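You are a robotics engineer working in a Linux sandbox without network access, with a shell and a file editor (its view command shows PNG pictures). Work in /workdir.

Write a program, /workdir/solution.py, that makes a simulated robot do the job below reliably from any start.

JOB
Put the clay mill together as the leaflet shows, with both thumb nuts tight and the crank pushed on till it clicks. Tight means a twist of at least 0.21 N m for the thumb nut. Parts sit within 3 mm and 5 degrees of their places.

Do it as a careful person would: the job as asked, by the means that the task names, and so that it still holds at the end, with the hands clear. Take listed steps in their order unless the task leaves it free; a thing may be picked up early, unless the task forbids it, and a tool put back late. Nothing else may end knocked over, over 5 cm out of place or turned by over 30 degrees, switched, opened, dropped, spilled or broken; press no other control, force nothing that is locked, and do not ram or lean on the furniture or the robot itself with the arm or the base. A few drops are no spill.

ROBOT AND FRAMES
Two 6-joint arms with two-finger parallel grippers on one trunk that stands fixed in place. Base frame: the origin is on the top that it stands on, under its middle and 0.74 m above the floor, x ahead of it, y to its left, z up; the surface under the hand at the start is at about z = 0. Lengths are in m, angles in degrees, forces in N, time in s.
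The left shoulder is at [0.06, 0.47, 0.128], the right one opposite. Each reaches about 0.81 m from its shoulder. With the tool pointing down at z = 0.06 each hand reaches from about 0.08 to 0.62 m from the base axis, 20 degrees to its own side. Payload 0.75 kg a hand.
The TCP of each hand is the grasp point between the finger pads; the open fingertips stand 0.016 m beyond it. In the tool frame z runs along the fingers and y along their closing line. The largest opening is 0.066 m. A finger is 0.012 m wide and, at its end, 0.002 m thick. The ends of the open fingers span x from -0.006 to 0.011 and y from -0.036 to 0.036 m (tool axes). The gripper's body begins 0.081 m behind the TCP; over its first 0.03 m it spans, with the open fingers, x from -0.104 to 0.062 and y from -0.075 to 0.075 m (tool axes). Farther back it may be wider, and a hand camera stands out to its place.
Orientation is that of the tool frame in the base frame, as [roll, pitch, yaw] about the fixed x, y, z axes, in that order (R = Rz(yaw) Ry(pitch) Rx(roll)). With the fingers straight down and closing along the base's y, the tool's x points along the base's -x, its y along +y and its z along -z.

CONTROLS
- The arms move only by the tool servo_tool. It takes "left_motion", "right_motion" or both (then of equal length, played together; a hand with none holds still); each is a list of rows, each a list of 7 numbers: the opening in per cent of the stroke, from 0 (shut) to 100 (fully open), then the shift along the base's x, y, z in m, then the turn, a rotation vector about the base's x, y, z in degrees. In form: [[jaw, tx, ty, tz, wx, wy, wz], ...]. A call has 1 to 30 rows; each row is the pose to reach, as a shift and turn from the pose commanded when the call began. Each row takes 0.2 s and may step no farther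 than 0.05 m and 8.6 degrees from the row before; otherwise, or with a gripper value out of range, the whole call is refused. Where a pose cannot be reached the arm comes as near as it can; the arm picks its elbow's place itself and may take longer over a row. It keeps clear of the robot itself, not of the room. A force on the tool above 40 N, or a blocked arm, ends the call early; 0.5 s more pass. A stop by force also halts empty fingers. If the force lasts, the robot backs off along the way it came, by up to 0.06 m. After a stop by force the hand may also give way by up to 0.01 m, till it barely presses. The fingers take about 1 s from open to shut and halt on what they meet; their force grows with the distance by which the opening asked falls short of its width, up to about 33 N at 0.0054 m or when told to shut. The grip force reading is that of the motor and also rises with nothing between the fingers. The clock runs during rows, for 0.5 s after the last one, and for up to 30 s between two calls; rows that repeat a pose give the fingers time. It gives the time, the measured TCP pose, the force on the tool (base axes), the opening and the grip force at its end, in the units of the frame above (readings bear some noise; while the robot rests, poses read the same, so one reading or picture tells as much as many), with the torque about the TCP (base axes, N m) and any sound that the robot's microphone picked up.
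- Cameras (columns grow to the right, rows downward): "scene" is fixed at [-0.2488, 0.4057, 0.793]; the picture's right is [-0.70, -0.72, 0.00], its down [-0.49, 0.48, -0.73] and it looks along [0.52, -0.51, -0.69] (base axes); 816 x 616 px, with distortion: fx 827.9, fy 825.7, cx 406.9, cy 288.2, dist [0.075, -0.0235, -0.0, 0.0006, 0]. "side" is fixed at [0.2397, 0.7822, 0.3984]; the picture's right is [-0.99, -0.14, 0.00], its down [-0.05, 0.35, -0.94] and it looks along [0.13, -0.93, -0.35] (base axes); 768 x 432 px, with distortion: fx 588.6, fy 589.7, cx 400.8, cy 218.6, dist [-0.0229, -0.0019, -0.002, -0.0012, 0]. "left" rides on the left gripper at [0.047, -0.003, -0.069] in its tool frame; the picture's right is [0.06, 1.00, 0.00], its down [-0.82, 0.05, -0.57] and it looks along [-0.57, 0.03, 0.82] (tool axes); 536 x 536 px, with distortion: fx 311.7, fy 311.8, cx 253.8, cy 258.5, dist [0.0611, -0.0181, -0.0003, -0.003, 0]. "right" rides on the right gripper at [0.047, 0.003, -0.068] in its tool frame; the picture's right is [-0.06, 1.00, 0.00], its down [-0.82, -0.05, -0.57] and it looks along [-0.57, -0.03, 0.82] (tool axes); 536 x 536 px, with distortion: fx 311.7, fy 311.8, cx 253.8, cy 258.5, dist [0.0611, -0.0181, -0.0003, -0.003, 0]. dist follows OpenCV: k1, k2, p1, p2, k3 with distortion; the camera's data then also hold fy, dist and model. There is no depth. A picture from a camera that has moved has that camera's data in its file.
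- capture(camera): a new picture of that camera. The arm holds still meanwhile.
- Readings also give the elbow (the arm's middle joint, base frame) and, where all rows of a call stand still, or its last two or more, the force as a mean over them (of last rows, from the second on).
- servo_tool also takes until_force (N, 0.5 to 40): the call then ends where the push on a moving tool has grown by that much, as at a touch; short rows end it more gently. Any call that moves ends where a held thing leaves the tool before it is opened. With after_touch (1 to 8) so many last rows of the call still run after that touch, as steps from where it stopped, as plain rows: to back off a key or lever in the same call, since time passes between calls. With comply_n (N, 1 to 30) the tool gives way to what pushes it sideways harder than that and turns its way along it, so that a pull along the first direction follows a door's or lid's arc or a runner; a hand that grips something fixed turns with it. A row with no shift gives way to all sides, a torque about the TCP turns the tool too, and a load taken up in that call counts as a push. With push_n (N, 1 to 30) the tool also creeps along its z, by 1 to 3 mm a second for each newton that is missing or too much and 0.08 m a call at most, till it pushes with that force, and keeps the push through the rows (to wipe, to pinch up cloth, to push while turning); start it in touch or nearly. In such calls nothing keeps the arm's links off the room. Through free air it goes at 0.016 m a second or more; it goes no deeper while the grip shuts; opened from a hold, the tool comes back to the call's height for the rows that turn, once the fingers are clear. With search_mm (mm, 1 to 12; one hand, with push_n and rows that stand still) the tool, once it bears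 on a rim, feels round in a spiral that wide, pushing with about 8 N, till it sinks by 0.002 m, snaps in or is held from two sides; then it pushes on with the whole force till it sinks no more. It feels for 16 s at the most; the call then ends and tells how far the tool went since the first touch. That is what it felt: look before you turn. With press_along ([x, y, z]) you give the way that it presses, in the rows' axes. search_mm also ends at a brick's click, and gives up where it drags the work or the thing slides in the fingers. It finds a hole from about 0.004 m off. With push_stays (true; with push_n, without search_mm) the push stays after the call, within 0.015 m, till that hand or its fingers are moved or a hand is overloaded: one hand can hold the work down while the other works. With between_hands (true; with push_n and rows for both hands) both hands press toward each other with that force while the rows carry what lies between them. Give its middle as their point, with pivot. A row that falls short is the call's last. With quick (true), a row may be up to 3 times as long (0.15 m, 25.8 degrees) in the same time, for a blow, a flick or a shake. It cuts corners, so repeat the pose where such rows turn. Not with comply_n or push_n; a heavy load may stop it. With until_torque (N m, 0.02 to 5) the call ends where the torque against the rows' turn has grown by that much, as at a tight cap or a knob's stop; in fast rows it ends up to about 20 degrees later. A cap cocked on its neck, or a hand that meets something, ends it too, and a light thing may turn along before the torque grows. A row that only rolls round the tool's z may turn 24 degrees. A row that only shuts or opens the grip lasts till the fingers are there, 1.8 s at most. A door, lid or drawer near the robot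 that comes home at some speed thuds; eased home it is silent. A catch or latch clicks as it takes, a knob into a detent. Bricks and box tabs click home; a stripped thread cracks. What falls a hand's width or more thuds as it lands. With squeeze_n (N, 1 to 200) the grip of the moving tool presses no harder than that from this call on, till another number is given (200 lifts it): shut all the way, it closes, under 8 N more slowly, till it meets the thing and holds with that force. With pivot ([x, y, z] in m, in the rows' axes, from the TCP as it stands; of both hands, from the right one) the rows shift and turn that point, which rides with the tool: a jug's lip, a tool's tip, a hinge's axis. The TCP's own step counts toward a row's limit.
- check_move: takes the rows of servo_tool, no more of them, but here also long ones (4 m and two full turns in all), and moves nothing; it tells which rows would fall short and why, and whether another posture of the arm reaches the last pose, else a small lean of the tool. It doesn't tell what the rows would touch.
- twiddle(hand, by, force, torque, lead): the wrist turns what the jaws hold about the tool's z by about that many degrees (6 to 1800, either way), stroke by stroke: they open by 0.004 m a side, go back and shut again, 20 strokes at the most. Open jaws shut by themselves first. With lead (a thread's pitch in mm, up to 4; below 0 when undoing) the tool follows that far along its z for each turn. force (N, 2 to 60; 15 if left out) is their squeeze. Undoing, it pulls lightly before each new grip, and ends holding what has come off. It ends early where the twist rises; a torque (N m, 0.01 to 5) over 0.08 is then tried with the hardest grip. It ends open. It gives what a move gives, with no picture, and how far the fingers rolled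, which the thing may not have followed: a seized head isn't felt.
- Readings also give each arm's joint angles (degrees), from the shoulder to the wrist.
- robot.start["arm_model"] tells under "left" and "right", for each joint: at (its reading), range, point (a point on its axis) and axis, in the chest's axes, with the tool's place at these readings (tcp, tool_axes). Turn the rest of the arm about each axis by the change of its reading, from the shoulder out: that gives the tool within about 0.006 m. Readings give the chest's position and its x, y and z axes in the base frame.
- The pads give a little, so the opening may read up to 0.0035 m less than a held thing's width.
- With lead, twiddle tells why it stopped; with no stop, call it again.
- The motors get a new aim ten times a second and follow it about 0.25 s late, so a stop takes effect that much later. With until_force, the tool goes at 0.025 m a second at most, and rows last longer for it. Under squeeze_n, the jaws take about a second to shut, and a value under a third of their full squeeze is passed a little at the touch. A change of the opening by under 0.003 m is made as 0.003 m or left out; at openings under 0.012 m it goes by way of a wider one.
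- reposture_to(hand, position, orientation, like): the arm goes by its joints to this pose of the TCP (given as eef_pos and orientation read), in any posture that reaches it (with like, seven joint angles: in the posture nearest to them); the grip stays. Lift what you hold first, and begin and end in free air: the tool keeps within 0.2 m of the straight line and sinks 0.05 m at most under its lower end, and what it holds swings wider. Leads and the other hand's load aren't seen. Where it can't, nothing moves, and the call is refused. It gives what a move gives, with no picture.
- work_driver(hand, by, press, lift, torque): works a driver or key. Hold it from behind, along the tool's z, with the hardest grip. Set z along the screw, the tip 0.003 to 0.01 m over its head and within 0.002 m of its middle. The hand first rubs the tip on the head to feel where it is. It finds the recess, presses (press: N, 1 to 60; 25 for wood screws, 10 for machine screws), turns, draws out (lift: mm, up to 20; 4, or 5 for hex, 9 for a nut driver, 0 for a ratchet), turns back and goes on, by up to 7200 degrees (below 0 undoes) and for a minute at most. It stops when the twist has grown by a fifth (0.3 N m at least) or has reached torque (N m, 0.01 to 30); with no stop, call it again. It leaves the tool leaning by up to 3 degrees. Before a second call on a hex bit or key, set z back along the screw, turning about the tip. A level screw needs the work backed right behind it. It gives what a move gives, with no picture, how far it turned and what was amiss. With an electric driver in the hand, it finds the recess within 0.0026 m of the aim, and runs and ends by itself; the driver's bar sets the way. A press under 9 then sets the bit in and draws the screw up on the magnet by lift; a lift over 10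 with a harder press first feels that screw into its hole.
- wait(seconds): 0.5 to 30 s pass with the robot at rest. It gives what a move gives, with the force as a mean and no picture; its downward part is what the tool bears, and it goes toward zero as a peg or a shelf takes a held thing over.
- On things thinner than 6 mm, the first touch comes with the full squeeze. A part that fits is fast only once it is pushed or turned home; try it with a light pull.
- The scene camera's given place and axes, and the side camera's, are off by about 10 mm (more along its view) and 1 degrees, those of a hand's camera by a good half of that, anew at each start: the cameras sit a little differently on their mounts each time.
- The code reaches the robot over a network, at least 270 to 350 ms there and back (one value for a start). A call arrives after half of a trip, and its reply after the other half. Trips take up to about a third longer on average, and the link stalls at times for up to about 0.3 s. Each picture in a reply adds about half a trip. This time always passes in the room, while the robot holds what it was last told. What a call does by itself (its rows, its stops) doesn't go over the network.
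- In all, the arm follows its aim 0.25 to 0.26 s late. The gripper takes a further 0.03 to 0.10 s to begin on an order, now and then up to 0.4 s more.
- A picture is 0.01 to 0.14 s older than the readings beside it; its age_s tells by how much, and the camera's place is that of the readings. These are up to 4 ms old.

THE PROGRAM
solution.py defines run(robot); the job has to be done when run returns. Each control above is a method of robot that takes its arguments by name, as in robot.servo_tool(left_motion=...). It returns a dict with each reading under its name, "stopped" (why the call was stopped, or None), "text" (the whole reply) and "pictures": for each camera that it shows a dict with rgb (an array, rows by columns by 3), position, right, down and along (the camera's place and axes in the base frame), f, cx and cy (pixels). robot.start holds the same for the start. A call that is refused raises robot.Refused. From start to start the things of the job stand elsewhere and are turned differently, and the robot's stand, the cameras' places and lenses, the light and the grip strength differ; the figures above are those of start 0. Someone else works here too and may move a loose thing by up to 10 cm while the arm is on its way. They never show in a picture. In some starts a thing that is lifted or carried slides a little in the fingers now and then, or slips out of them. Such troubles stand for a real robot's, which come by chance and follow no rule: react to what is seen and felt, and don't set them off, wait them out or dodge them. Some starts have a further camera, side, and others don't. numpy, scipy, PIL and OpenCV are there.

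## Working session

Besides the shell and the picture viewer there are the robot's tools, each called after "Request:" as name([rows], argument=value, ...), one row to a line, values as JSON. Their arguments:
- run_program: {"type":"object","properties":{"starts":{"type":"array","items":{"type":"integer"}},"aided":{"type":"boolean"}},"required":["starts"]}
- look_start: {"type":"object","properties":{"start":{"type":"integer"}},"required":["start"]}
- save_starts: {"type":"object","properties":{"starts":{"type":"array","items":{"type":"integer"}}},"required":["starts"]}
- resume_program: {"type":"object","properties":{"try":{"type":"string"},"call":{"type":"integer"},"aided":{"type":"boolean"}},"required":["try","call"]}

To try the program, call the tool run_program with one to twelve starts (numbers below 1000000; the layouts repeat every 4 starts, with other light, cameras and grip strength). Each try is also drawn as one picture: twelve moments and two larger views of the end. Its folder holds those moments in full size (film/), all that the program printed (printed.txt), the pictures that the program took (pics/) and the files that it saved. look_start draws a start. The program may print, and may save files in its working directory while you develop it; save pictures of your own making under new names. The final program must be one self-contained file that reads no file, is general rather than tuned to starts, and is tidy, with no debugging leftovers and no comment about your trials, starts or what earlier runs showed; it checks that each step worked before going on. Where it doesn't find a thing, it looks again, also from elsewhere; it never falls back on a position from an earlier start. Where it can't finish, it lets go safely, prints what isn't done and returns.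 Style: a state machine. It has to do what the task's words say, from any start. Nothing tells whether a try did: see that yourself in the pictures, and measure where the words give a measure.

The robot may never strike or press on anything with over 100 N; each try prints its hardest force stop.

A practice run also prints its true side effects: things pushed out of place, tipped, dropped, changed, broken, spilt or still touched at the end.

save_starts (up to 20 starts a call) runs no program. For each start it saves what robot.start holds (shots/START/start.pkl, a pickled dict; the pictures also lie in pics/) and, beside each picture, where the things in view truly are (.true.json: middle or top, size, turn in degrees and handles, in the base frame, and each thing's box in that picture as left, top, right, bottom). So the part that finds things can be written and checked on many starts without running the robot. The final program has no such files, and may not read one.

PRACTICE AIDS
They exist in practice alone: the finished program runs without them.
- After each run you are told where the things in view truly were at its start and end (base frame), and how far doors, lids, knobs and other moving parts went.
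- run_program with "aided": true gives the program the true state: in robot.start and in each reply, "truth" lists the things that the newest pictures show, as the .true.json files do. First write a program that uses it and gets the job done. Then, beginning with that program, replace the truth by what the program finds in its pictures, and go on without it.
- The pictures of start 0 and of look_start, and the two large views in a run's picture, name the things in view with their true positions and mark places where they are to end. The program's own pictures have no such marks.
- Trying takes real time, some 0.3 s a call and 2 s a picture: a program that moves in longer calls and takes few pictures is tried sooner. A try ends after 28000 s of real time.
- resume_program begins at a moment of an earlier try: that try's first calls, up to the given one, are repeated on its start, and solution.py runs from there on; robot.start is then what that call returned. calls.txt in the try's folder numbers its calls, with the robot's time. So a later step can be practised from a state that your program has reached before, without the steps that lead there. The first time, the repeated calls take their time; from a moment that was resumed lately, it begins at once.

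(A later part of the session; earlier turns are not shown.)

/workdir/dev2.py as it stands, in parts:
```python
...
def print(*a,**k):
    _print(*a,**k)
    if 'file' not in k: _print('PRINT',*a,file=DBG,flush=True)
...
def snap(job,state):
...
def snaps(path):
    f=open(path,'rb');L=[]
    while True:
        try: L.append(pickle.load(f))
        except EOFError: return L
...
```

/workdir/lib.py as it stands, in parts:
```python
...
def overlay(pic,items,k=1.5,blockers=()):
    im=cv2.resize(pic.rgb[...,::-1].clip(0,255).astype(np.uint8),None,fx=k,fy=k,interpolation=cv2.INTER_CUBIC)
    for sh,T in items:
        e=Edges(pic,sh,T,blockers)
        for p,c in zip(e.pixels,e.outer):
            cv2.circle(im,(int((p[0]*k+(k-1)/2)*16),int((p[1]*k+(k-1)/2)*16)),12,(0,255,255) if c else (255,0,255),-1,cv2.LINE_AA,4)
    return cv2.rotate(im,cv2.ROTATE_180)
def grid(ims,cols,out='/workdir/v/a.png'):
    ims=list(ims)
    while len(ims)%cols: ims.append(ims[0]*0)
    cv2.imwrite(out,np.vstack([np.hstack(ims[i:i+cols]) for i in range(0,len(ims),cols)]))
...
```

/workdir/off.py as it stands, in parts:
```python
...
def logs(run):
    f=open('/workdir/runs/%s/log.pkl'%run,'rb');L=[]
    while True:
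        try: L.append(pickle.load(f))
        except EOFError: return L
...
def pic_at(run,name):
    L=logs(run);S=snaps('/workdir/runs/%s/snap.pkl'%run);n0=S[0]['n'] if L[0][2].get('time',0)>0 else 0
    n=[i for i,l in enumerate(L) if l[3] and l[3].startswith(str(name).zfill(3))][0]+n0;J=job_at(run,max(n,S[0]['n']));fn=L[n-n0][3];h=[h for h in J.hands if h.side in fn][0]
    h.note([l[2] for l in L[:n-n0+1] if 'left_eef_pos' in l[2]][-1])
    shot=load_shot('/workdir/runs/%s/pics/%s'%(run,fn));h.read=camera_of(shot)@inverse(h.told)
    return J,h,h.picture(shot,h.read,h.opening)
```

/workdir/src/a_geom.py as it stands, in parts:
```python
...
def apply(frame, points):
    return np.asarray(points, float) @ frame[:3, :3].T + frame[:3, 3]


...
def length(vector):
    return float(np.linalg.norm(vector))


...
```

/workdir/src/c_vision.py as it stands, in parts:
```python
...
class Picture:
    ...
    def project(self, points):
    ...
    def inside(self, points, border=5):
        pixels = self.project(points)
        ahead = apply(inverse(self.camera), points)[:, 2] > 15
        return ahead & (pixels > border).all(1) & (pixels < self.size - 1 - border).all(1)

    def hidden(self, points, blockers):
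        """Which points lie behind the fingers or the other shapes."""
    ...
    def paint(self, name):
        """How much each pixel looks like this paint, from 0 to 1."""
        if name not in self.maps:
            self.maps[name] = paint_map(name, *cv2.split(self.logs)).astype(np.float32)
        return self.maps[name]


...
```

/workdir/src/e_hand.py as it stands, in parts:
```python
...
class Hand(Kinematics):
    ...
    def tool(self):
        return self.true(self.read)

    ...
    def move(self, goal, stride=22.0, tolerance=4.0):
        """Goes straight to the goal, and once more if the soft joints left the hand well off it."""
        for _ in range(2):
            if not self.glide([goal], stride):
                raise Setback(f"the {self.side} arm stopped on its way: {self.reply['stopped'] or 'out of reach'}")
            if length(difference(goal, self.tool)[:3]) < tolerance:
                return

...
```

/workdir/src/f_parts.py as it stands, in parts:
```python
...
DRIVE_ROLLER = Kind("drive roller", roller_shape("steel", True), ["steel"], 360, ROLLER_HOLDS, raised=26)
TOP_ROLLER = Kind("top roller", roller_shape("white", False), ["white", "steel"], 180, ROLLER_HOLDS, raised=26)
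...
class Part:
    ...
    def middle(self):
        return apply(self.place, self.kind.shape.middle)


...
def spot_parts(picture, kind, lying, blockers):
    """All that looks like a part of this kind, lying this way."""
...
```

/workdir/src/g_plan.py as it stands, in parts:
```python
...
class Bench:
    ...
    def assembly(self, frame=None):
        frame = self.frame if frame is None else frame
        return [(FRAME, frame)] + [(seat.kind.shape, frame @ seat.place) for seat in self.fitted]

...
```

```bash
cd /workdir && grep -v -E "^(CARRY|RELEASE|VERIFY|SET_DOWN)" runs/014_start0/debug.txt | cut -c1-420 | awk 'NR<3; /CHOOSE.*drive/{f=1} f' | head -24; echo; grep -v -E "^(CARRY|RELEASE|VERIFY)" runs/014_start1/debug.txt | cut -c1-250 | awk '/CHOOSE.*bridge/{f=1} f' | head -60
```

```text
CALIBRATE n=0 t=0 brass bearing (right) right
  stock 53s [ 283.79 -109.65] 0.62 missing ['drive roller', 'top roller'] crank [ 440. -273.] 6 0.83; feed gui [ 411. -465.] 4 0.72; top bear [363.  94.] 3 0.97; thumb nu [364. 148.] 0 0.97; top bear [222. 229.] 25 0.97; thumb nu [509. 222.] 0 0.96; brass be [254.  93.] 167 0.91; brass be [179.  42.] 3 0.85; middle b [203. 146.] 159 0.85; middle b [277.  46.] 3 0.86; bridge b [409. -38.] 29 0.79; bridge b [449.  65.]
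CHOOSE n=268 t=666 drive roller right
SURVEY n=268 t=666 drive roller right
  stock 1s [ 283.79 -109.65] 0.62 missing ['drive roller', 'top roller'] crank [ 440. -273.] 6 0.83; feed gui [ 411. -465.] 4 0.72; top bear [363.  94.] 3 0.97; thumb nu [364. 148.] 0 0.97; top bear [222. 229.] 25 0.97; thumb nu [509. 222.] 0 0.96; middle b [203. 146.] 159 0.85; middle b [277.  46.] 3 0.86; bridge b [409. -38.] 29 0.79; bridge b [449.  65.] 154 0.68
  stock 6s [ 283.79 -109.65] 0.62 missing ['drive roller', 'top roller'] crank [ 440. -273.] 6 0.83; feed gui [ 411. -465.] 4 0.72; top bear [363.  94.] 3 0.97; thumb nu [364. 148.] 0 0.97; top bear [222. 229.] 25 0.97; thumb nu [509. 222.] 0 0.96; middle b [203. 146.] 159 0.85; middle b [277.  46.] 3 0.86; bridge b [409. -38.] 29 0.79; bridge b [449.  65.] 154 0.68
  stock 6s [ 283.79 -109.65] 0.62 missing ['drive roller', 'top roller'] crank [ 440. -273.] 6 0.83; feed gui [ 411. -465.] 4 0.72; top bear [363.  94.] 3 0.97; thumb nu [364. 148.] 0 0.97; top bear [222. 229.] 25 0.97; thumb nu [509. 222.] 0 0.96; middle b [203. 146.] 159 0.85; middle b [277.  46.] 3 0.86; bridge b [409. -38.] 29 0.79; bridge b [449.  65.] 154 0.68
PRINT Setback at drive roller, in SURVEY: it isn't to be seen
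RECOVER n=330 t=814 drive roller left
CHOOSE n=331 t=817 drive roller left
SURVEY n=331 t=817 drive roller left
  stock 1s [ 283.79 -109.65] 0.62 missing ['drive roller', 'top roller'] crank [ 440. -273.] 6 0.83; feed gui [ 411. -465.] 4 0.72; top bear [363.  94.] 3 0.97; thumb nu [364. 148.] 0 0.97; top bear [222. 229.] 25 0.97; thumb nu [509. 222.] 0 0.96; middle b [203. 146.] 159 0.85; middle b [277.  46.] 3 0.86; bridge b [409. -38.] 29 0.79; bridge b [449.  65.] 154 0.68
  stock 6s [ 283.79 -109.65] 0.62 missing ['drive roller', 'top roller'] crank [ 440. -273.] 6 0.83; feed gui [ 411. -465.] 4 0.72; top bear [363.  94.] 3 0.97; thumb nu [364. 148.] 0 0.97; top bear [222. 229.] 25 0.97; thumb nu [509. 222.] 0 0.96; middle b [203. 146.] 159 0.85; middle b [277.  46.] 3 0.86; bridge b [409. -38.] 29 0.79; bridge b [449.  65.] 154 0.68
  stock 7s [ 283.79 -109.65] 0.62 missing ['drive roller'] crank [ 440. -273.] 6 0.83; feed gui [ 411. -465.] 4 0.72; top bear [363.  94.] 3 0.97; thumb nu [364. 148.] 0 0.97; top bear [222. 229.] 25 0.97; thumb nu [509. 222.] 0 0.96; middle b [203. 146.] 159 0.85; middle b [277.  46.] 3 0.86; bridge b [409. -38.] 29 0.79; bridge b [449.  65.] 154 0.68; top roll [ 293. -347.] 33 0.52
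PRINT Setback at drive roller, in SURVEY: it isn't to be seen
RECOVER n=393 t=965 drive roller right
CHOOSE n=394 t=968 drive roller right
SURVEY n=394 t=968 drive roller right
  stock 1s [ 283.79 -109.65] 0.62 missing ['drive roller'] crank [ 440. -273.] 6 0.83; feed gui [ 411. -465.] 4 0.72; top bear [363.  94.] 3 0.97; thumb nu [364. 148.] 0 0.97; top bear [222. 229.] 25 0.97; thumb nu [509. 222.] 0 0.96; middle b [203. 146.] 159 0.85; middle b [277.  46.] 3 0.86; bridge b [409. -38.] 29 0.79; bridge b [449.  65.] 154 0.68; top roll [ 293. -347.] 33 0.52
  stock 4s [ 283.79 -109.65] 0.62 missing [] crank [ 440. -273.] 6 0.83; feed gui [ 411. -465.] 4 0.72; top bear [363.  94.] 3 0.97; thumb nu [364. 148.] 0 0.97; top bear [222. 229.] 25 0.97; thumb nu [509. 222.] 0 0.96; middle b [203. 146.] 159 0.85; middle b [277.  46.] 3 0.86; bridge b [409. -38.] 29 0.79; bridge b [449.  65.] 154 0.68; top roll [ 293. -347.] 33 0.52; drive ro [ 220. -403.] 30 0.30 TIPPED
CHOOSE n=425 t=1041 drive roller right
   !!check  the arm would meet the robot's body; short by 0.039 m and 0.0 degrees; no clear posture reaches the last pose from here; it does with the tool turned by [-14.0, 4.0, 1.0] degrees about the base axes)
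   !!check  the arm would meet the robot's body; short by 0.041 m and 0.0 degrees; no clear posture reaches the last pose from here; it does with the tool turned by [-7.0, 13.0, 0.0] degrees about the base axes)
   !!check  the arm would meet the robot's body; short by 0.041 m and 0.0 degrees; no clear posture reaches the last pose from here; it does with the tool turned by [-7.0, 13.0, 0.0] degrees about the base axes)

CHOOSE n=557 t=1392 bridge bar (right) left
  chose 1.2s left [375. 240.   6.] ease 14.59 lean 0.0 yaw 12 w 22 spot [array([140., -20.])]
APPROACH n=558 t=1392 bridge bar (right) left
  again 624_left GRASP [375.58 238.59   5.39] 11.13 score 0.8
GRASP n=566 t=1408 bridge bar (right) left
  there 626_left True [375.64 238.47   5.17] 11.07 support 0.83
  hold 636_left 0.74 0.85 open 20.7 [-0.01 -0.22 -1.78  0.2   1.08  0.09]
SET_DOWN n=577 t=1436 bridge bar (right) left
   !![581 servo_tool] ['heard: thud', 'stopped in row 9 (left hand): the held thing left the tool; the commanded pose is now the measured one']
PRINT Setback at bridge bar (right), in SET_DOWN: the left arm stopped on its way: stopped in row 9 (left hand): the held thing left the tool; the commanded pose is now the measured one
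RECOVER n=581 t=1446 bridge bar (right) left
CHOOSE n=583 t=1449 bridge bar (right) left
  chose 1.2s left [407. 179.   6.] ease 12.53 lean 0.0 yaw -155 w 22 spot [array([140.,   0.])]
APPROACH n=584 t=1449 bridge bar (right) left
  again 647_left GRASP [408.22 177.21   5.53] 24.72 score 0.67
GRASP n=588 t=1459 bridge bar (right) left
  there 650_left True [408.2  177.     5.33] 24.68 support 0.76
  hold 662_left 0.67 0.86 open 20.7 [-1.62  0.01  2.01 -0.17 -0.27  0.19]
SET_DOWN n=602 t=1498 bridge bar (right) left
  hold 669_left 0.71 0.86 open 20.7 [-1.33  0.    1.54 -0.16  0.04  0.37]
  feed to -1.0 -> 0.66 n 619 [-0.57 -1.08  0.66 -0.48 -0.01 -0.05] F [0.8 3.8 3.6]
CHOOSE n=623 t=1553 bridge bar (right) left
  chose 0.3s right [139.  -1.   6.] ease 36.08 lean 0.0 yaw 60 w 22 spot []
APPROACH n=628 t=1564 bridge bar (right) right
  again 695_right GRASP [140.9    2.17   5.88] -119.35 score 0.54
GRASP n=634 t=1577 bridge bar (right) right
  there 697_right True [141.01   2.26   6.13] -119.68 support 0.71
  hold 706_right 0.65 0.85 open 20.7 [-0.7  -0.04 -1.    0.46  0.26  0.52]
  hold 712_right 0.81 0.85 open 20.7 [-0.31  0.21 -1.39  0.42  0.22  0.3 ]
  sight 0.68 0.22 frame [ 0.25 -0.29  1.05  0.01  0.08 -0.05] off [-0.59 -1.93 39.92  0.1  -0.32  0.32]
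INSERT n=653 t=1622 bridge bar (right) right
  hold 715_right 0.82 0.85 open 20.7 [-0.3   0.24 -1.44  0.22  0.28  0.2 ]
  sight 0.58 0.22 frame [ 0.11 -0.23  0.6  -0.01  0.11 -0.07] off [-0.72 -0.23 34.96  0.85 -0.21  0.12]
  lined (0, 0) [ 0.21  0.44 22.95 -0.17  0.04  0.2 ] [ 0.7  1.1 -0.9]
  feed to 16.1 -> 13.83 n 660 [ 0.03 -0.15 13.83 -0.07  0.04  0.1 ] F [0.2 0.9 0.8]
  feed to 0.3 -> 0.21 n 664 [-0.37 -0.05  0.21  0.42 -0.29  0.1 ] F [-1.4 -3.4  3.2]
  seat 731_right [-0.05 -0.54 -1.32  0.47 -0.28  0.16] 0.94 0.94
CHOOSE n=669 t=1664 bridge bar (left) right
SURVEY n=669 t=1664 bridge bar (left) right
  stock 3s [274.5  -11.96] -0.62 missing [] crank [ 429. -133.] -12 0.89; feed gui [ 438. -344.] 4 0.88; thumb nu [343. 296.] 0 0.95; thumb nu [430. 313.] 0 0.93; bridge b [135. 507.] 133 0.54 TIPPED
CHOOSE n=675 t=1677 bridge bar (left) right
PRINT Setback at bridge bar (left), in CHOOSE: no hand can take it
RECOVER n=675 t=1677 bridge bar (left) right
CHOOSE n=676 t=1680 bridge bar (left) right
SURVEY n=676 t=1680 bridge bar (left) right
  stock 3s [274.5  -11.96] -0.62 missing [] crank [ 429. -133.] -12 0.89; feed gui [ 438. -344.] 4 0.88; thumb nu [343. 296.] 0 0.95; thumb nu [430. 313.] 0 0.93; bridge b [135. 508.] 134 0.56 TIPPED
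CHOOSE n=683 t=1698 bridge bar (left) right
PRINT Setback at bridge bar (left), in CHOOSE: no hand can take it
RECOVER n=683 t=1698 bridge bar (left) right
CHOOSE n=684 t=1701 bridge bar (left) right
SURVEY n=684 t=1701 bridge bar (left) right
  stock 3s [274.5  -11.96] -0.62 missing [] crank [ 429. -133.] -12 0.89; feed gui [ 438. -344.] 4 0.88; thumb nu [343. 296.] 0 0.95; thumb nu [430. 313.] 0 0.93; bridge b [ 35. 396.] 172 0.48
CHOOSE n=691 t=1719 bridge bar (left) right
PRINT Setback at bridge bar (left), in CHOOSE: no hand can take it
RECOVER n=691 t=1719 bridge bar (left) right
CHOOSE n=692 t=1722 bridge bar (left) right
SURVEY n=692 t=1722 bridge bar (left) right
  stock 3s [274.5  -11.96] -0.62 missing [] crank [ 429. -133.] -12 0.89; feed gui [ 438. -344.] 4 0.88; thumb nu [343. 296.] 0 0.95; thumb nu [430. 313.] 0 0.93; bridge b [134. 509.] -44 0.49 TIPPED
CHOOSE n=699 t=1740 bridge bar (left) right
PRINT Setback at bridge bar (left), in CHOOSE: no hand can take it
```

```bash
cd /workdir && cat src/c_vision.py off.py lib.py
```

```text
# ---------------------------------------------------------------------------
# Pictures, and fitting a shape's pose to what they show
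# ---------------------------------------------------------------------------

def ramp(values, zero, one):
    return np.clip((values - zero) / (one - zero), 0, 1)


def camera_of(shot):
    axes = Rotation.from_matrix(np.array([shot["right"], shot["down"], shot["along"]], float).T)
    return pose(np.array(shot["position"]) * 1000, axes.as_matrix())


def colour_logs(rgb):
    """Redness, blueness and lightness of each pixel, as logarithms."""
    logs = np.log(cv2.GaussianBlur(rgb.astype(np.float32), (0, 0), 0.9) + 8)
    return np.dstack([logs[..., 0] - logs[..., 1], logs[..., 2] - logs[..., 1], logs[..., 1]])


def table_colour(shots):
    """The commonest warm colour in the pictures' near halves: it sets the white balance."""
    logs = np.vstack([colour_logs(shot["rgb"])[:int(shot["cy"]) - 40:3, ::3].reshape(-1, 3) for shot in shots])
    logs = logs[(logs[:, 2] > 4.1) & (logs[:, 0] - logs[:, 1] > 0.2)]
    colour = np.median(logs, 0)
    for _ in range(3):
        colour = np.median(logs[np.linalg.norm(logs[:, :2] - colour[:2], axis=1) < 0.12], 0)
    return colour.astype(np.float32)


class Picture:
    """A hand camera's picture, with the camera's pose and what stands in front of it."""

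    def __init__(self, shot, wood, camera, fingers):
        self.rgb = cv2.GaussianBlur(shot["rgb"].astype(np.float32), (0, 0), 0.6)
        self.logs = colour_logs(shot["rgb"]) - wood
        self.size = np.array(self.rgb.shape[1::-1])
        self.focal = np.array([shot["f"], shot.get("fy", shot["f"])])
        self.centre = np.array([shot["cx"], shot["cy"]])
        self.bend = np.array(shot.get("dist", np.zeros(5)), float)
        self.camera, self.fingers = camera, fingers
        self.maps = {}

    def in_axes(self, frame):
        """The same picture, with all poses told in this frame's axes."""
        moved, back = copy.copy(self), inverse(frame)
        moved.camera, moved.fingers = back @ self.camera, [(shape, back @ place) for shape, place in self.fingers]
        return moved

    def project(self, points):
        seen = apply(inverse(self.camera), points)
        flat = seen[:, :2] / np.maximum(seen[:, 2:], 1)
        square = np.minimum(np.sum(flat * flat, 1, keepdims=True), 2.0)
        k1, k2, p1, p2, _ = self.bend
        u, v = np.clip(flat[:, :1], -1.5, 1.5), np.clip(flat[:, 1:], -1.5, 1.5)
        skew = np.c_[2 * p1 * u * v + p2 * (square + 2 * u * u), p1 * (square + 2 * v * v) + 2 * p2 * u * v]
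        return (flat * (1 + k1 * square + k2 * square ** 2) + skew) * self.focal + self.centre

    def rays(self, pixels):
        flat = (np.reshape(pixels, (-1, 1, 2)) - self.centre) / self.focal
        flat = cv2.undistortPoints(flat, np.eye(3), self.bend).reshape(-1, 2)
        return unit(np.c_[flat, np.ones(len(flat))] @ self.camera[:3, :3].T)

    def at_height(self, pixels, height):
        """Where the pixels' rays meet a level plane."""
        rays, eye = self.rays(pixels), self.camera[:3, 3]
        return eye + rays * ((height - eye[2]) / np.minimum(rays[:, 2:], -0.02))

    def inside(self, points, border=5):
        pixels = self.project(points)
        ahead = apply(inverse(self.camera), points)[:, 2] > 15
        return ahead & (pixels > border).all(1) & (pixels < self.size - 1 - border).all(1)

    def hidden(self, points, blockers):
        """Which points lie behind the fingers or the other shapes."""
        hidden = np.zeros(len(points), bool)
        for things, grown in ((self.fingers, 1.0), (blockers, 0.5)):
            for shape, place in things:
                back = inverse(place)
                hidden |= shape.hides(apply(back, self.camera[:3, 3]), apply(back, points), grown)
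        return hidden

    def finger_mask(self):
        if "mask" not in self.maps:
            grid = np.stack(np.meshgrid(*[np.arange(3.5, side + 4, 8) for side in self.size]), -1)
            far = self.camera[:3, 3] + 400 * self.rays(grid)
            coarse = self.hidden(far, ()).reshape(grid.shape[:2]).astype(np.float32)
            self.maps["mask"] = cv2.resize(coarse, None, fx=8, fy=8)[:self.size[1], :self.size[0]] > 0.3
        return self.maps["mask"]

    def paint(self, name):
        """How much each pixel looks like this paint, from 0 to 1."""
        if name not in self.maps:
            self.maps[name] = paint_map(name, *cv2.split(self.logs)).astype(np.float32)
        return self.maps[name]


def paint_map(name, red, blue, light):
    """Colours are told relative to the table's, so the light and the camera's cast drop out."""
    if name == "teal":
        return ramp(red, -0.27, -0.42)
    if name == "red":
        return ramp(red, 0.15, 0.4) * ramp(red + 1.5 * blue, 0.15, 0.35)
    if name == "wood":
        return ramp(np.hypot(red, blue), 0.16, 0.1) * ramp(light, -1.1, -0.9)
    if name == "finger":
        return ramp(light, -0.4, -0.8)
    cool = blue - red - 0.15 * np.maximum(light, -0.4) - 0.3 * np.maximum(light - 0.15, 0)
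    if name in ("orange", "brass"):
        hue = ramp(red + 0.3 * blue + 0.6 * np.maximum(light - 0.1, 0), -0.02, 0.06)
        if name == "orange":
            return ramp(cool, -0.07, -0.17) * hue * ramp(red + 1.5 * blue, 0.3, 0.1)
        return ramp(blue, -0.08, -0.22) * (1 - hue * ramp(red + 0.1 * blue, -0.12, -0.04))
    grey = ramp(cool, 0.05, 0.14) * ramp(red, -0.4, -0.29)
    if name == "black":
        return np.maximum(grey * ramp(light, 0.05, -0.2), ramp(light, -0.8, -1.1) * ramp(np.hypot(red, blue), 0.4, 0.25))
    return grey * ramp(light, -0.8, -0.5)


def silhouette(picture, shape, place, paints, corner, size):
    """A mask of the shape's bodies of these paints, in a window of the picture."""
    mask = np.zeros((size[1], size[0]), np.uint8)
    hulls = [hull for hull in shape.hulls if hull.paint in paints]
    pixels = picture.project(apply(place, np.vstack([hull.corners for hull in hulls]))) - corner
    pixels = np.round(np.clip(pixels, -2000, 2000) * 8).astype(np.int32)
    for part in np.split(pixels, np.cumsum([len(hull.corners) for hull in hulls])[:-1]):
        cv2.fillConvexPoly(mask, cv2.convexHull(part), 1, shift=3)
    return mask


def sample(image, pixels):
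    return cv2.remap(image, pixels.astype(np.float32), None, cv2.INTER_LINEAR, borderMode=cv2.BORDER_REPLICATE)


class Edges:
    """The pieces of a shape's edges that a picture ought to show."""

    def __init__(self, picture, shape, place, blockers, spacing=3.0):
        eye = apply(inverse(place), picture.camera[:3, 3])
        index, points, across, contour = shape.outline(eye)
        world = apply(place, points)
        pixels = picture.project(world)
        along = (picture.project(world + 0.2 * shape.along[index] @ place[:3, :3].T) - pixels) * 5
        keep = np.flatnonzero(shape.rank[index] * spacing < np.linalg.norm(along, axis=1) * shape.span[index])
        keep = keep[~shape.hides(eye, points[keep])]
        self.possible = max(1, len(keep))
        keep = keep[picture.inside(world[keep])]
        keep = keep[~picture.hidden(world[keep], blockers)]
        self.points, self.pixels, self.paint = points[keep], pixels[keep], shape.paint[index[keep]]
        self.along = unit(along[keep])
        self.normal = np.c_[-self.along[:, 1], self.along[:, 0]]
        outward = picture.project(world[keep] + 0.2 * across[keep] @ place[:3, :3].T) - self.pixels
        self.normal[np.sum(outward * self.normal, 1) < 0] *= -1
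        beside = self.points + across[keep] * np.linalg.norm(self.points - eye, axis=1, keepdims=True) / 130
        self.outer = contour[keep] & ~shape.hides(eye, eye + 6 * (beside - eye))

    def match(self, picture, reach):
        """For each piece: how far along its normal the likeliest edge lies, and how much it counts."""
        steps = np.arange(-reach - 3, reach + 3.01, 0.5)
        line = self.pixels[:, None] + steps[None, :, None] * self.normal[:, None]
        profile = sum(sample(picture.rgb, line + k * self.along[:, None]) for k in (-1.3, 0, 1.3)) / 3
        tint = np.zeros(line.shape[:2], np.float32)
        for paint in np.unique(self.paint):
            tint[self.paint == paint] = sample(picture.paint(PAINTS[paint]), line[self.paint == paint])
        slope = profile[:, 7:-5] - profile[:, 5:-7]
        mean = slope.mean(2, keepdims=True)
        strength = np.sqrt(mean[..., 0] ** 2 + 6 * np.mean((slope - mean) ** 2, 2))
        contrast = strength / np.sqrt(profile[:, 6:-6].mean(2) + 20)
        within, beyond = np.maximum(tint[:, 1:-11], tint[:, 3:-9]), tint[:, 11:-1]
        fitting = np.where(self.outer[:, None], 0.1 + 0.25 * within + 0.65 * np.clip(within - beyond, 0, 1),
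                           0.15 + 0.45 * np.maximum(within, beyond))
        worth = ramp(contrast, 0.12, 0.6) * fitting
        steps = steps[6:-6]
        peak = np.zeros(strength.shape, bool)
        peak[:, 1:-1] = (strength[:, 1:-1] >= strength[:, 2:]) & (strength[:, 1:-1] > strength[:, :-2])
        score = peak * worth * (1 + 0.15 * np.minimum(contrast, 3)) * np.exp(-0.5 * (steps / (0.6 * reach)) ** 2)
        rows, best = np.arange(len(score)), np.clip(score.argmax(1), 1, len(steps) - 2)
        before, top, after = (strength[rows, best + k] for k in (-1, 0, 1))
        offset = steps[best] + np.clip(0.25 * (before - after) / np.minimum(before - 2 * top + after, -1e-6), -0.5, 0.5)
        return offset, worth[rows, best] * peak[rows, best]


class Fit:
    """A fitted pose, how surely the picture fixes it, and how much of the outline was found."""

    def __init__(self, place, information=np.zeros((6, 6)), support=0.0, shown=0.0):
        self.place, self.information, self.support, self.shown = place, information, support, shown


def refine(picture, shape, start, spread, blockers=(), reaches=(8, 5, 3, 3), expected=None):
    """Draws the pose onto the picture's edges; it is expected within the spread (6 numbers)."""
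    place, expected = start, start if expected is None else expected
    prior = np.diag(1 / np.array(spread, float) ** 2)
    for reach in reaches:
        edges = Edges(picture, shape, place, blockers)
        if len(edges.points) < 8:
            return Fit(start)
        offset, worth = edges.match(picture, reach)
        world = apply(place, edges.points)
        pull = np.stack([np.sum((picture.project(world + 0.01 * axis) - edges.pixels) * edges.normal, 1)
                         for axis in np.eye(3)], 1) * 100
        jacobian = np.c_[pull, np.radians(np.cross(world - place[:3, 3], pull))]
        step, drift = np.zeros(6), difference(expected, place)
        for tolerance in (0.5 * reach, 0.3 * reach, 0.2 * reach):
            weight = worth / (1 + ((offset - jacobian @ step) / tolerance) ** 2) ** 2
            information = jacobian.T @ (jacobian * weight[:, None])
            step = np.linalg.solve(information + prior, jacobian.T @ (weight * offset) + prior @ drift)
        place = nudged(place, step)
    found = np.minimum(worth / 0.6, 1) * ramp(np.abs(offset - jacobian @ step), 1.6, 0.7)
    share = np.where(edges.outer, 1.0, 0.3)
    return Fit(place, information, float(found @ share / share.sum()), len(edges.points) / edges.possible)


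def best_shift(picture, shape, place, paints, tint, reach):
    """Slides the silhouette over a paint map: how well it covers the paint at best, and the pose there."""
    pixels = picture.project(apply(place, shape.corners))
    low, high = np.floor(pixels.min(0)).astype(int) - 8, np.ceil(pixels.max(0)).astype(int) + 8
    low, high = np.maximum(low, -60), np.minimum(high, picture.size + 60)
    if (high - low < 20).any():
        return -1.0, place
    mask = silhouette(picture, shape, place, paints, low, high - low)
    if mask.sum() < 20:
        return -1.0, place
    ring = cv2.dilate(mask, np.ones((13, 13), np.uint8)) - cv2.dilate(mask, np.ones((3, 3), np.uint8))
    kernel = (mask / mask.sum() - 0.8 * ring / max(1, ring.sum())).astype(np.float32)
    window = cv2.warpAffine(tint, np.c_[np.eye(2), reach - low], tuple(int(n) for n in high - low + 2 * reach),
                            flags=cv2.INTER_NEAREST, borderValue=0.3)
    _, score, _, spot = cv2.minMaxLoc(cv2.matchTemplate(window, kernel, cv2.TM_CCORR))
    middle = apply(place, [shape.middle])
    moved = picture.at_height(picture.project(middle) + spot - reach, middle[0, 2]) - middle
    return score, shift(*moved[0]) @ place


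def paint_cover(picture, paints):
    """The paints' map, undecided where the fingers cover the view."""
    tint = np.max([picture.paint(paint) for paint in paints], 0)
    return np.where(picture.finger_mask(), np.float32(0.3), tint)


def seeds_of(picture, tint, height, least, stride):
    """Places on a level plane where patches of paint of at least this area (mm2) show."""
    solid = cv2.morphologyEx((tint > 0.5).astype(np.uint8), cv2.MORPH_OPEN, np.ones((3, 3), np.uint8))
    count, labels = cv2.connectedComponents(solid)
    rows, columns = (2 * axis for axis in np.nonzero(solid[::2, ::2]))
    if not len(rows):
        return []
    points = picture.at_height(np.c_[columns, rows].astype(float), height)
    areas = (2 * np.linalg.norm(points - picture.camera[:3, 3], axis=1) / picture.focal[0]) ** 2
    cells = np.c_[labels[rows, columns], np.zeros((len(rows), 2))]
    for label in range(1, count):
        mine = cells[:, 0] == label
        if mine.any():
            low, extent = points[mine, :2].min(0), np.ptp(points[mine, :2], axis=0) + 1e-6
            cells[mine, 1:] = np.floor((points[mine, :2] - low) / extent * np.ceil(extent / stride))
    _, groups = np.unique(cells, axis=0, return_inverse=True)
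    groups = groups.ravel()
    return [points[groups == k].mean(0) for k in np.flatnonzero(np.bincount(groups, areas) > least)]


def match_lying(picture, shape, lying, paints, tint, seed, period, reach):
    """The best few poses of a shape that lies like this near the seed, turned any way about the vertical."""
    middle = apply(lying, shape.middle)
    found = []
    for yaw in np.arange(0, period, 15.0):
        place = shift(seed[0], seed[1]) @ spin(z=yaw) @ shift(-middle[0], -middle[1]) @ lying
        found.append(best_shift(picture, shape, place, paints, tint, reach))
    found.sort(key=lambda match: -match[0])
    return [best_shift(picture, shape, place, paints, tint, 8) for _, place in found[:3]]
from lib import *
import os
src=open('/workdir/dev2.py').read()
exec(src[src.index('def restore'):src.index('def hook')])
def logs(run):
    f=open('/workdir/runs/%s/log.pkl'%run,'rb');L=[]
    while True:
        try: L.append(pickle.load(f))
        except EOFError: return L
class Rb: pass
def job_at(run,n,state=None):
    "job restored at the last snapshot up to call n; hands as read at call n"
    L=logs(run);st=pickle.load(open('/workdir/shots/0/start.pkl','rb'));r=Rb();r.start=st;J=Job(r)
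    S=snaps('/workdir/runs/%s/snap.pkl'%run);n0=S[0]['n'] if L[0][2].get('time',0)>0 else 0
    d=[d for d in S if d['n']<=n and (state is None or d['state']==state)][-1];restore(J,d)
    last=[l[2] for l in L[:n-n0+1] if 'left_eef_pos' in l[2]][-1]
    for h in J.hands: h.note(last)
    J.L=L;J.run_=run;J.n0=n0
    return J
def pic_at(run,name):
    L=logs(run);S=snaps('/workdir/runs/%s/snap.pkl'%run);n0=S[0]['n'] if L[0][2].get('time',0)>0 else 0
    n=[i for i,l in enumerate(L) if l[3] and l[3].startswith(str(name).zfill(3))][0]+n0;J=job_at(run,max(n,S[0]['n']));fn=L[n-n0][3];h=[h for h in J.hands if h.side in fn][0]
    h.note([l[2] for l in L[:n-n0+1] if 'left_eef_pos' in l[2]][-1])
    shot=load_shot('/workdir/runs/%s/pics/%s'%(run,fn));h.read=camera_of(shot)@inverse(h.told)
    return J,h,h.picture(shot,h.read,h.opening)
import glob,json,pickle,time,sys,os
for f in sorted(glob.glob('/workdir/src/[a-h]_*.py')): exec(compile(open(f).read(),f,'exec'))
np.set_printoptions(precision=2,suppress=True,linewidth=200)
def load_shot(path):
    c=json.load(open(path+'.json'));c['rgb']=cv2.imread(path+'.png')[...,::-1].copy();return c
def load_run(run):
    L=pickle.load(open(run+'/log.pkl','rb'));st=dict(L[0][2]);st['pictures']={s:load_shot(run+'/pics/000_'+s) for s in ('left','right')}
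    out=[];last=st
    for name,kw,d,fn in L[1:]:
        if 'left_eef_pos' in d: last=d
        if fn: s=fn[4:];out.append((s,load_shot(run+'/pics/'+fn),last[s+'_gripper_width']*1000,fn,last))
    return st,out
def overlay(pic,items,k=1.5,blockers=()):
    im=cv2.resize(pic.rgb[...,::-1].clip(0,255).astype(np.uint8),None,fx=k,fy=k,interpolation=cv2.INTER_CUBIC)
    for sh,T in items:
        e=Edges(pic,sh,T,blockers)
        for p,c in zip(e.pixels,e.outer):
            cv2.circle(im,(int((p[0]*k+(k-1)/2)*16),int((p[1]*k+(k-1)/2)*16)),12,(0,255,255) if c else (255,0,255),-1,cv2.LINE_AA,4)
    return cv2.rotate(im,cv2.ROTATE_180)
def grid(ims,cols,out='/workdir/v/a.png'):
    ims=list(ims)
    while len(ims)%cols: ims.append(ims[0]*0)
    cv2.imwrite(out,np.vstack([np.hstack(ims[i:i+cols]) for i in range(0,len(ims),cols)]))
SH={'brass bearing':bearing_shape('brass',22,False,True),'middle bearing':bearing_shape('white',38,True,True),'top bearing':bearing_shape('orange',32,True,False),'bridge bar':bar_shape(),'thumb nut':nut_shape(),'drive roller':roller_shape('steel',True),'top roller':roller_shape('white',False),'feed guide':guide_shape(),'crank':crank_shape()}
def true_pose(t):
    n=t['name'];c=np.array(t['centre'])*1000;y=t['yaw']
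    if 'roller' in n or n=='crank':
        if n=='top roller': y=wrapped(y,180)
        R=spin(z=y)
    else: R=spin(z=y+90)
    return shift(*c)@R@shift(*-SH[n].middle)
def truths(run):
    L=pickle.load(open(run+'/log.pkl','rb'));out=[]
    for l in L:
        for t in l[2].get('truth',[]):
            if t['name'] in SH and not any(n==t['name'] and length(T[:2,3]-true_pose(t)[:2,3])<5 for n,T in out): out.append((t['name'],true_pose(t)))
    return out
def pictures008(run):
    E,M,F,wood,told=pickle.load(open('/workdir/t1.pkl','rb'))[run];st,shots=load_run(run);K={s:Kinematics(st,s) for s in ('left','right')}
    for i,s in enumerate(K): K[s].errors=E[i];K[s].mount=M[i]
    for x in shots:
        s=x[0];T=K[s].true(camera_of(x[1])@inverse(told[s]));p=Picture(x[1],wood[s],T@K[s].mount,fingers_at(T,x[2]));p.name=x[3];p.frame=F
        yield p
```

```bash
cd /workdir && export OPENBLAS_NUM_THREADS=1 && ls runs/014_start0/pics | grep png | head -30 | tr '\n' ' ' && cat > t8.py <<'E'
from off import *
run='014_start0'
L=logs(run);names=[l[3] for l in L if l[3]][:11]
ims=[]
for nm in [names[i] for i in (1,2,7,8,9,10)]:
    J,h,p=pic_at(run,nm[:3])
    im=overlay(p,[],0.8);t=cv2.rotate(cv2.resize((p.paint('steel')*255).astype(np.uint8),im.shape[1::-1]),cv2.ROTATE_180)
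    ims+=[im,np.dstack([t]*3)]
    print(nm,[(q.kind.name,q.middle.round(),round(q.score,2)) for k in (DRIVE_ROLLER,TOP_ROLLER) for q in spot_parts(p,k,k.lyings[0],J.bench.assembly())])
grid(ims,4)
E
python t8.py
```

```text
000_left.png 000_right.png 000_scene.png 000_side.png 012_right.png 016_right.png 018_right.png 021_right.png 023_right.png 026_right.png 030_right.png 034_right.png 037_right.png 042_right.png 047_right.png 056_left.png 060_left.png 063_left.png 066_left.png 068_left.png 071_left.png 075_left.png 078_left.png 082_left.png 087_left.png 092_left.png 103_right.png 109_right.png 112_right.png 115_right.png 016_right []
018_right []
034_right []
037_right []
042_right []
047_right []
```

View /workdir/v/a.png

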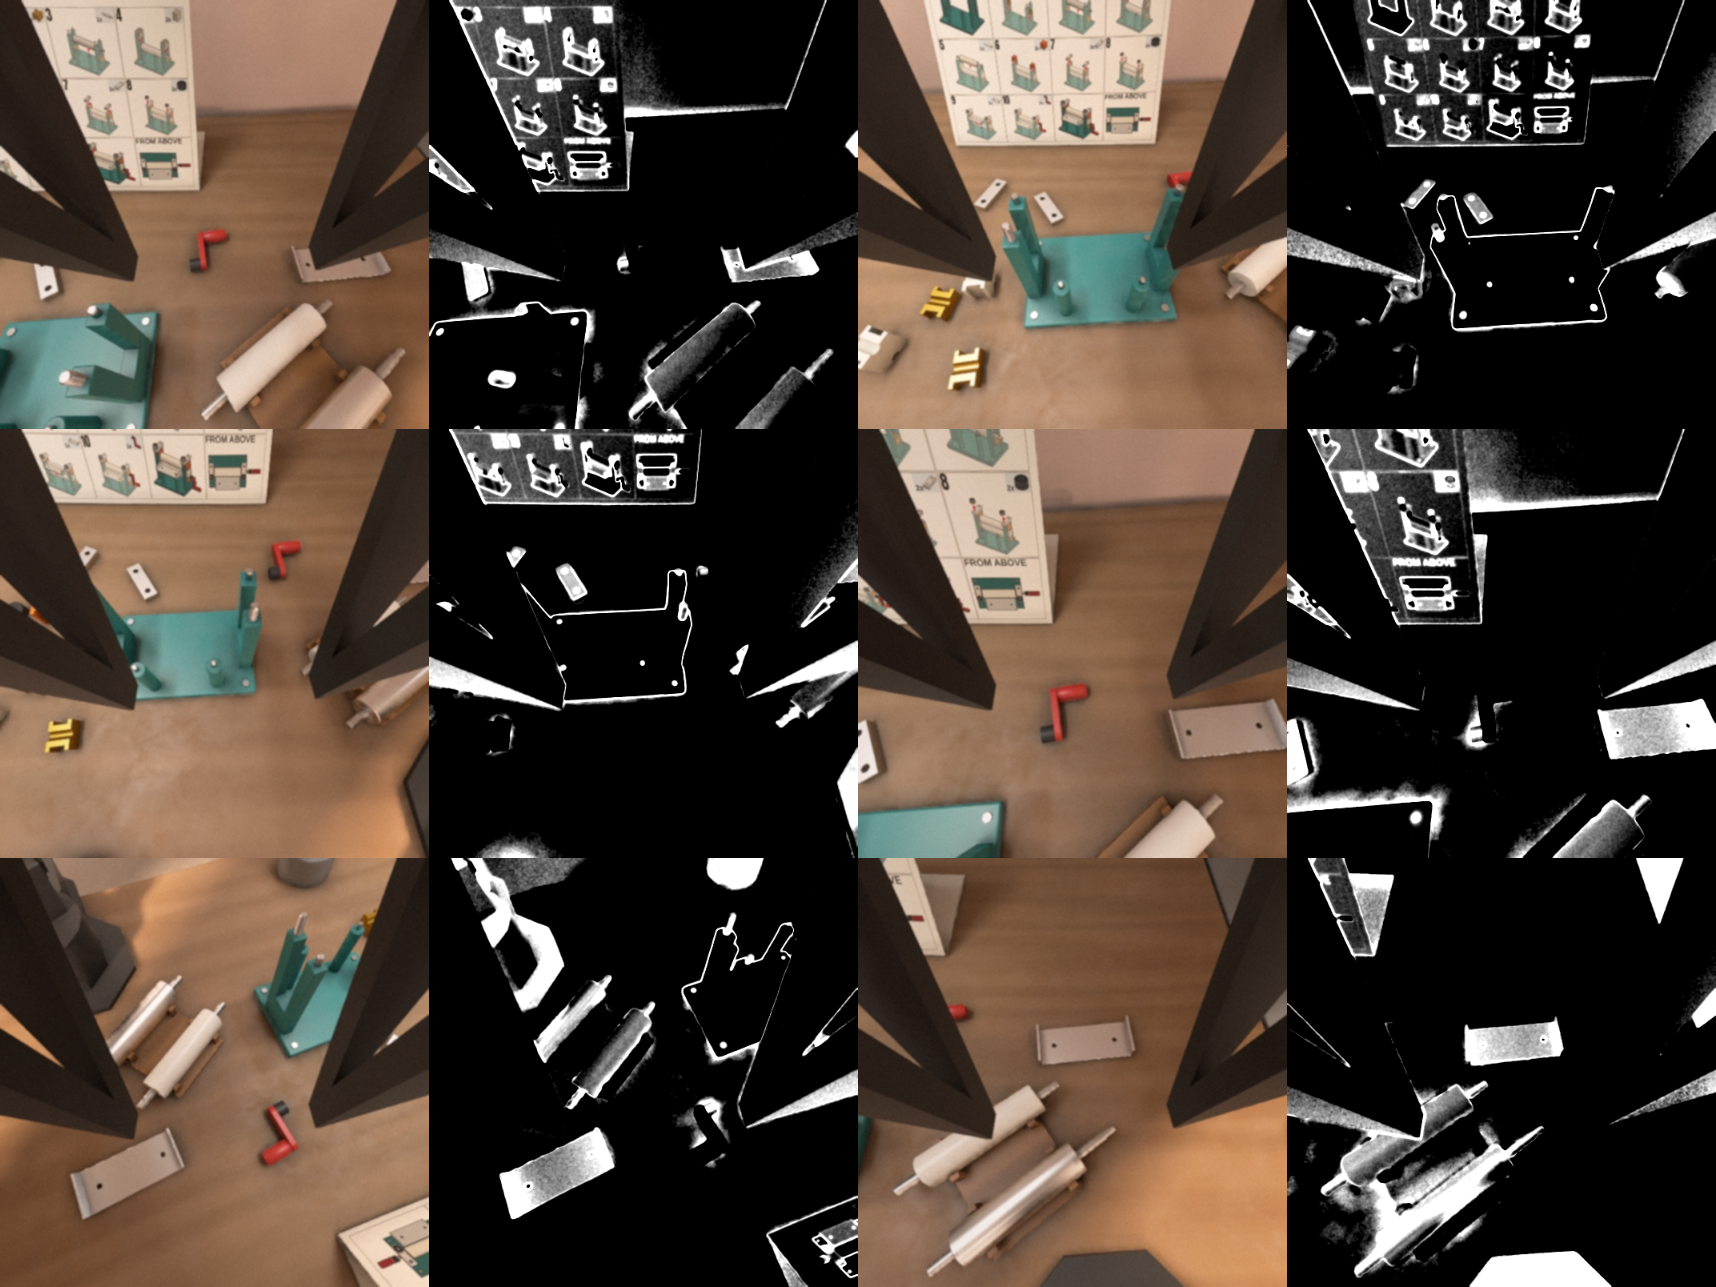

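```bash
cd /workdir && export OPENBLAS_NUM_THREADS=1 && grep -E "again|there|PRINT" runs/014_start2/debug.txt | sed -n '/PRINT Setback at drive/,+9p' | head -14 | cut -c1-150;  grep -B3 -m1 "PRINT Setback at drive" runs/014_start2/debug.txt | cut -c1-150; grep -E "seat .*" runs/014_start3/debug.txt | head -6; grep -B12 "hold 1185" runs/014_start3/debug.txt | grep -E "again|there"; cat > t8.py <<'E'
from off import *
ims=[]
for run,n,held in (('014_start2',938,0),('014_start2',952,1),('014_start2',963,1),('014_start3',1172,0),('014_start3',1185,1),('014_start3',1193,1)):
    L=logs(run);n=min((int(l[3].split('_')[0]) for l in L if l[3]),key=lambda k:abs(k-n))
    J,h,p=pic_at(run,n)
    if held:
        m=[i for i,l in enumerate(L) if l[3] and l[3].startswith(str(n)+'_')][0]
        S=[d for d in snaps('runs/%s/snap.pkl'%run) if d['n']>=m][0];T=h.tool@S['plain']['held']
    else: T=J.move.part.place
    ims.append(overlay(p,[(J.move.part.kind.shape,T)],1.1))
grid(ims,3)
E
python t8.py
```

```text
PRINT Setback at drive roller, in GRASP: it doesn't lie where it was seen
  again 353_right GRASP [ 121.68 -234.14   18.06] 5.59 score 0.3
  there 358_right False [ 121.68 -234.14   18.06] 5.59 support 0.06
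PRINT Setback at drive roller, in GRASP: it doesn't lie where it was seen
  again 366_right SURVEY [ 121.68 -234.14   18.06] 5.59 score 0.28
  again 379_right SURVEY [ 116.4  -236.79   18.  ] 3.31 score 0.23
  again 391_right SURVEY [ 117.66 -240.18   26.07] 2.89 score 0.18
  again 405_right SURVEY [ 116.7  -241.6    17.99] 2.65 score 0.16
  again 417_right SURVEY [ 118.71 -240.25   26.03] 2.73 score 0.14
  again 430_right SURVEY [ 116.67 -241.35   17.99] 2.83 score 0.18
  again 343_right GRASP [ 122.03 -234.29   18.06] 5.6 score 0.32
GRASP n=297 t=733 drive roller right
  there 346_right False [ 122.03 -234.29   18.06] 5.6 support 0.06
PRINT Setback at drive roller, in GRASP: it doesn't lie where it was seen
  seat 146_right [ 0.17  0.13 -0.5  -0.09  0.1  -0.06] 0.62 0.63
  seat 196_left [ 0.63 -0.13 -1.03 -0.02  0.52 -0.67] 0.73 0.54
  seat 246_right [-0.76 -0.42  0.39  0.3   0.    0.07] 0.95 0.53
  seat 333_right [-0.2  -0.2   0.08  0.13 -0.15  0.17] 0.78 0.73
  seat 376_left [ 0.11  0.08 -1.15 -0.02  0.18  0.07] 0.81 0.64
  seat 425_right [ 0.29 -1.37  1.39 -0.27 -0.03 -0.11] 0.91 0.6
  again 1171_right GRASP [ 406.99 -323.24    8.98] 0.74 score 0.72
  there 1173_right True [ 407.87 -323.59    8.52] 0.49 support 0.82
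```

View /workdir/v/a.png

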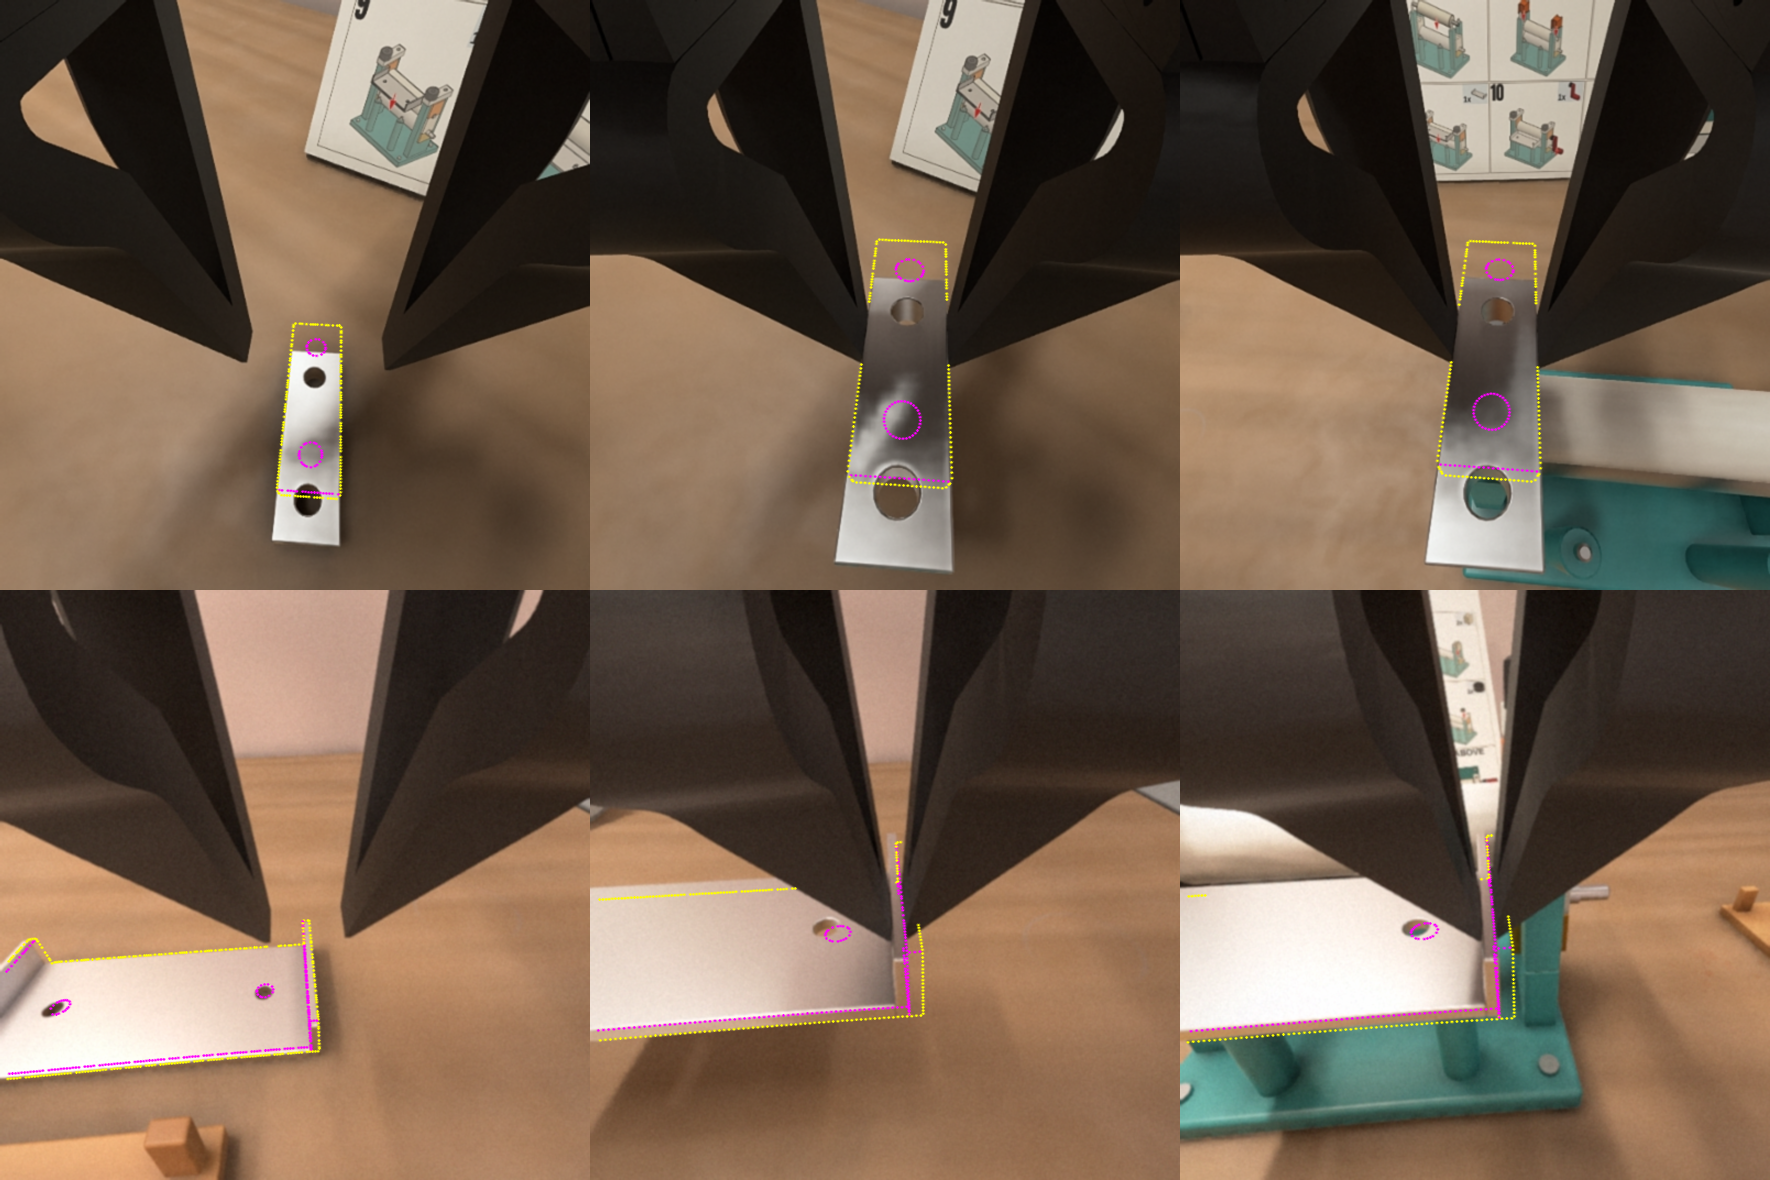

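```bash
cd /workdir && export OPENBLAS_NUM_THREADS=1 && cat > t8.py <<'E'
from off import *
ims=[]
def crop(p,pt,r=45,k=4):
    u=p.project(np.array([pt],float))[0]
    im=cv2.getRectSubPix(p.rgb[...,::-1].clip(0,255).astype(np.uint8),(2*r,2*r),tuple(map(float,u)))
    return cv2.rotate(cv2.resize(im,(360,360),interpolation=cv2.INTER_CUBIC),cv2.ROTATE_180)
run='014_start2';L=logs(run)
names=[int(l[3].split('_')[0]) for l in L if l[3]]
c=[]
for n in names:
    if n<560: continue
    J,h,p=pic_at(run,n);pt=apply(J.bench.frame,[(0,-110,72)])
    if p.inside(pt,30)[0] and not p.hidden(pt,J.bench.assembly()[:1])[0]: c.append((length(pt[0]-p.camera[:3,3]),n,crop(p,pt[0])))
c.sort(key=lambda x:x[0]);print([(round(a),b) for a,b,_ in c[:12]])
ims=[x[2] for x in c[:4]]
for n in (1520,1539,1577,1597):
    J,h,p=pic_at(run,n);ims.append(crop(p,apply(J.move.part.place,[(20,-20,0)])[0],130))
grid(ims,4)
E
python t8.py; ls v | head -50
```

```text
[(183, 1316), (183, 1301), (184, 1287), (185, 1259), (186, 1273), (189, 1244), (195, 1509), (195, 913), (197, 790), (199, 591), (201, 1217), (203, 910)]
a.png
b.png
l0.png
l1.png
o0.txt
o1.txt
```

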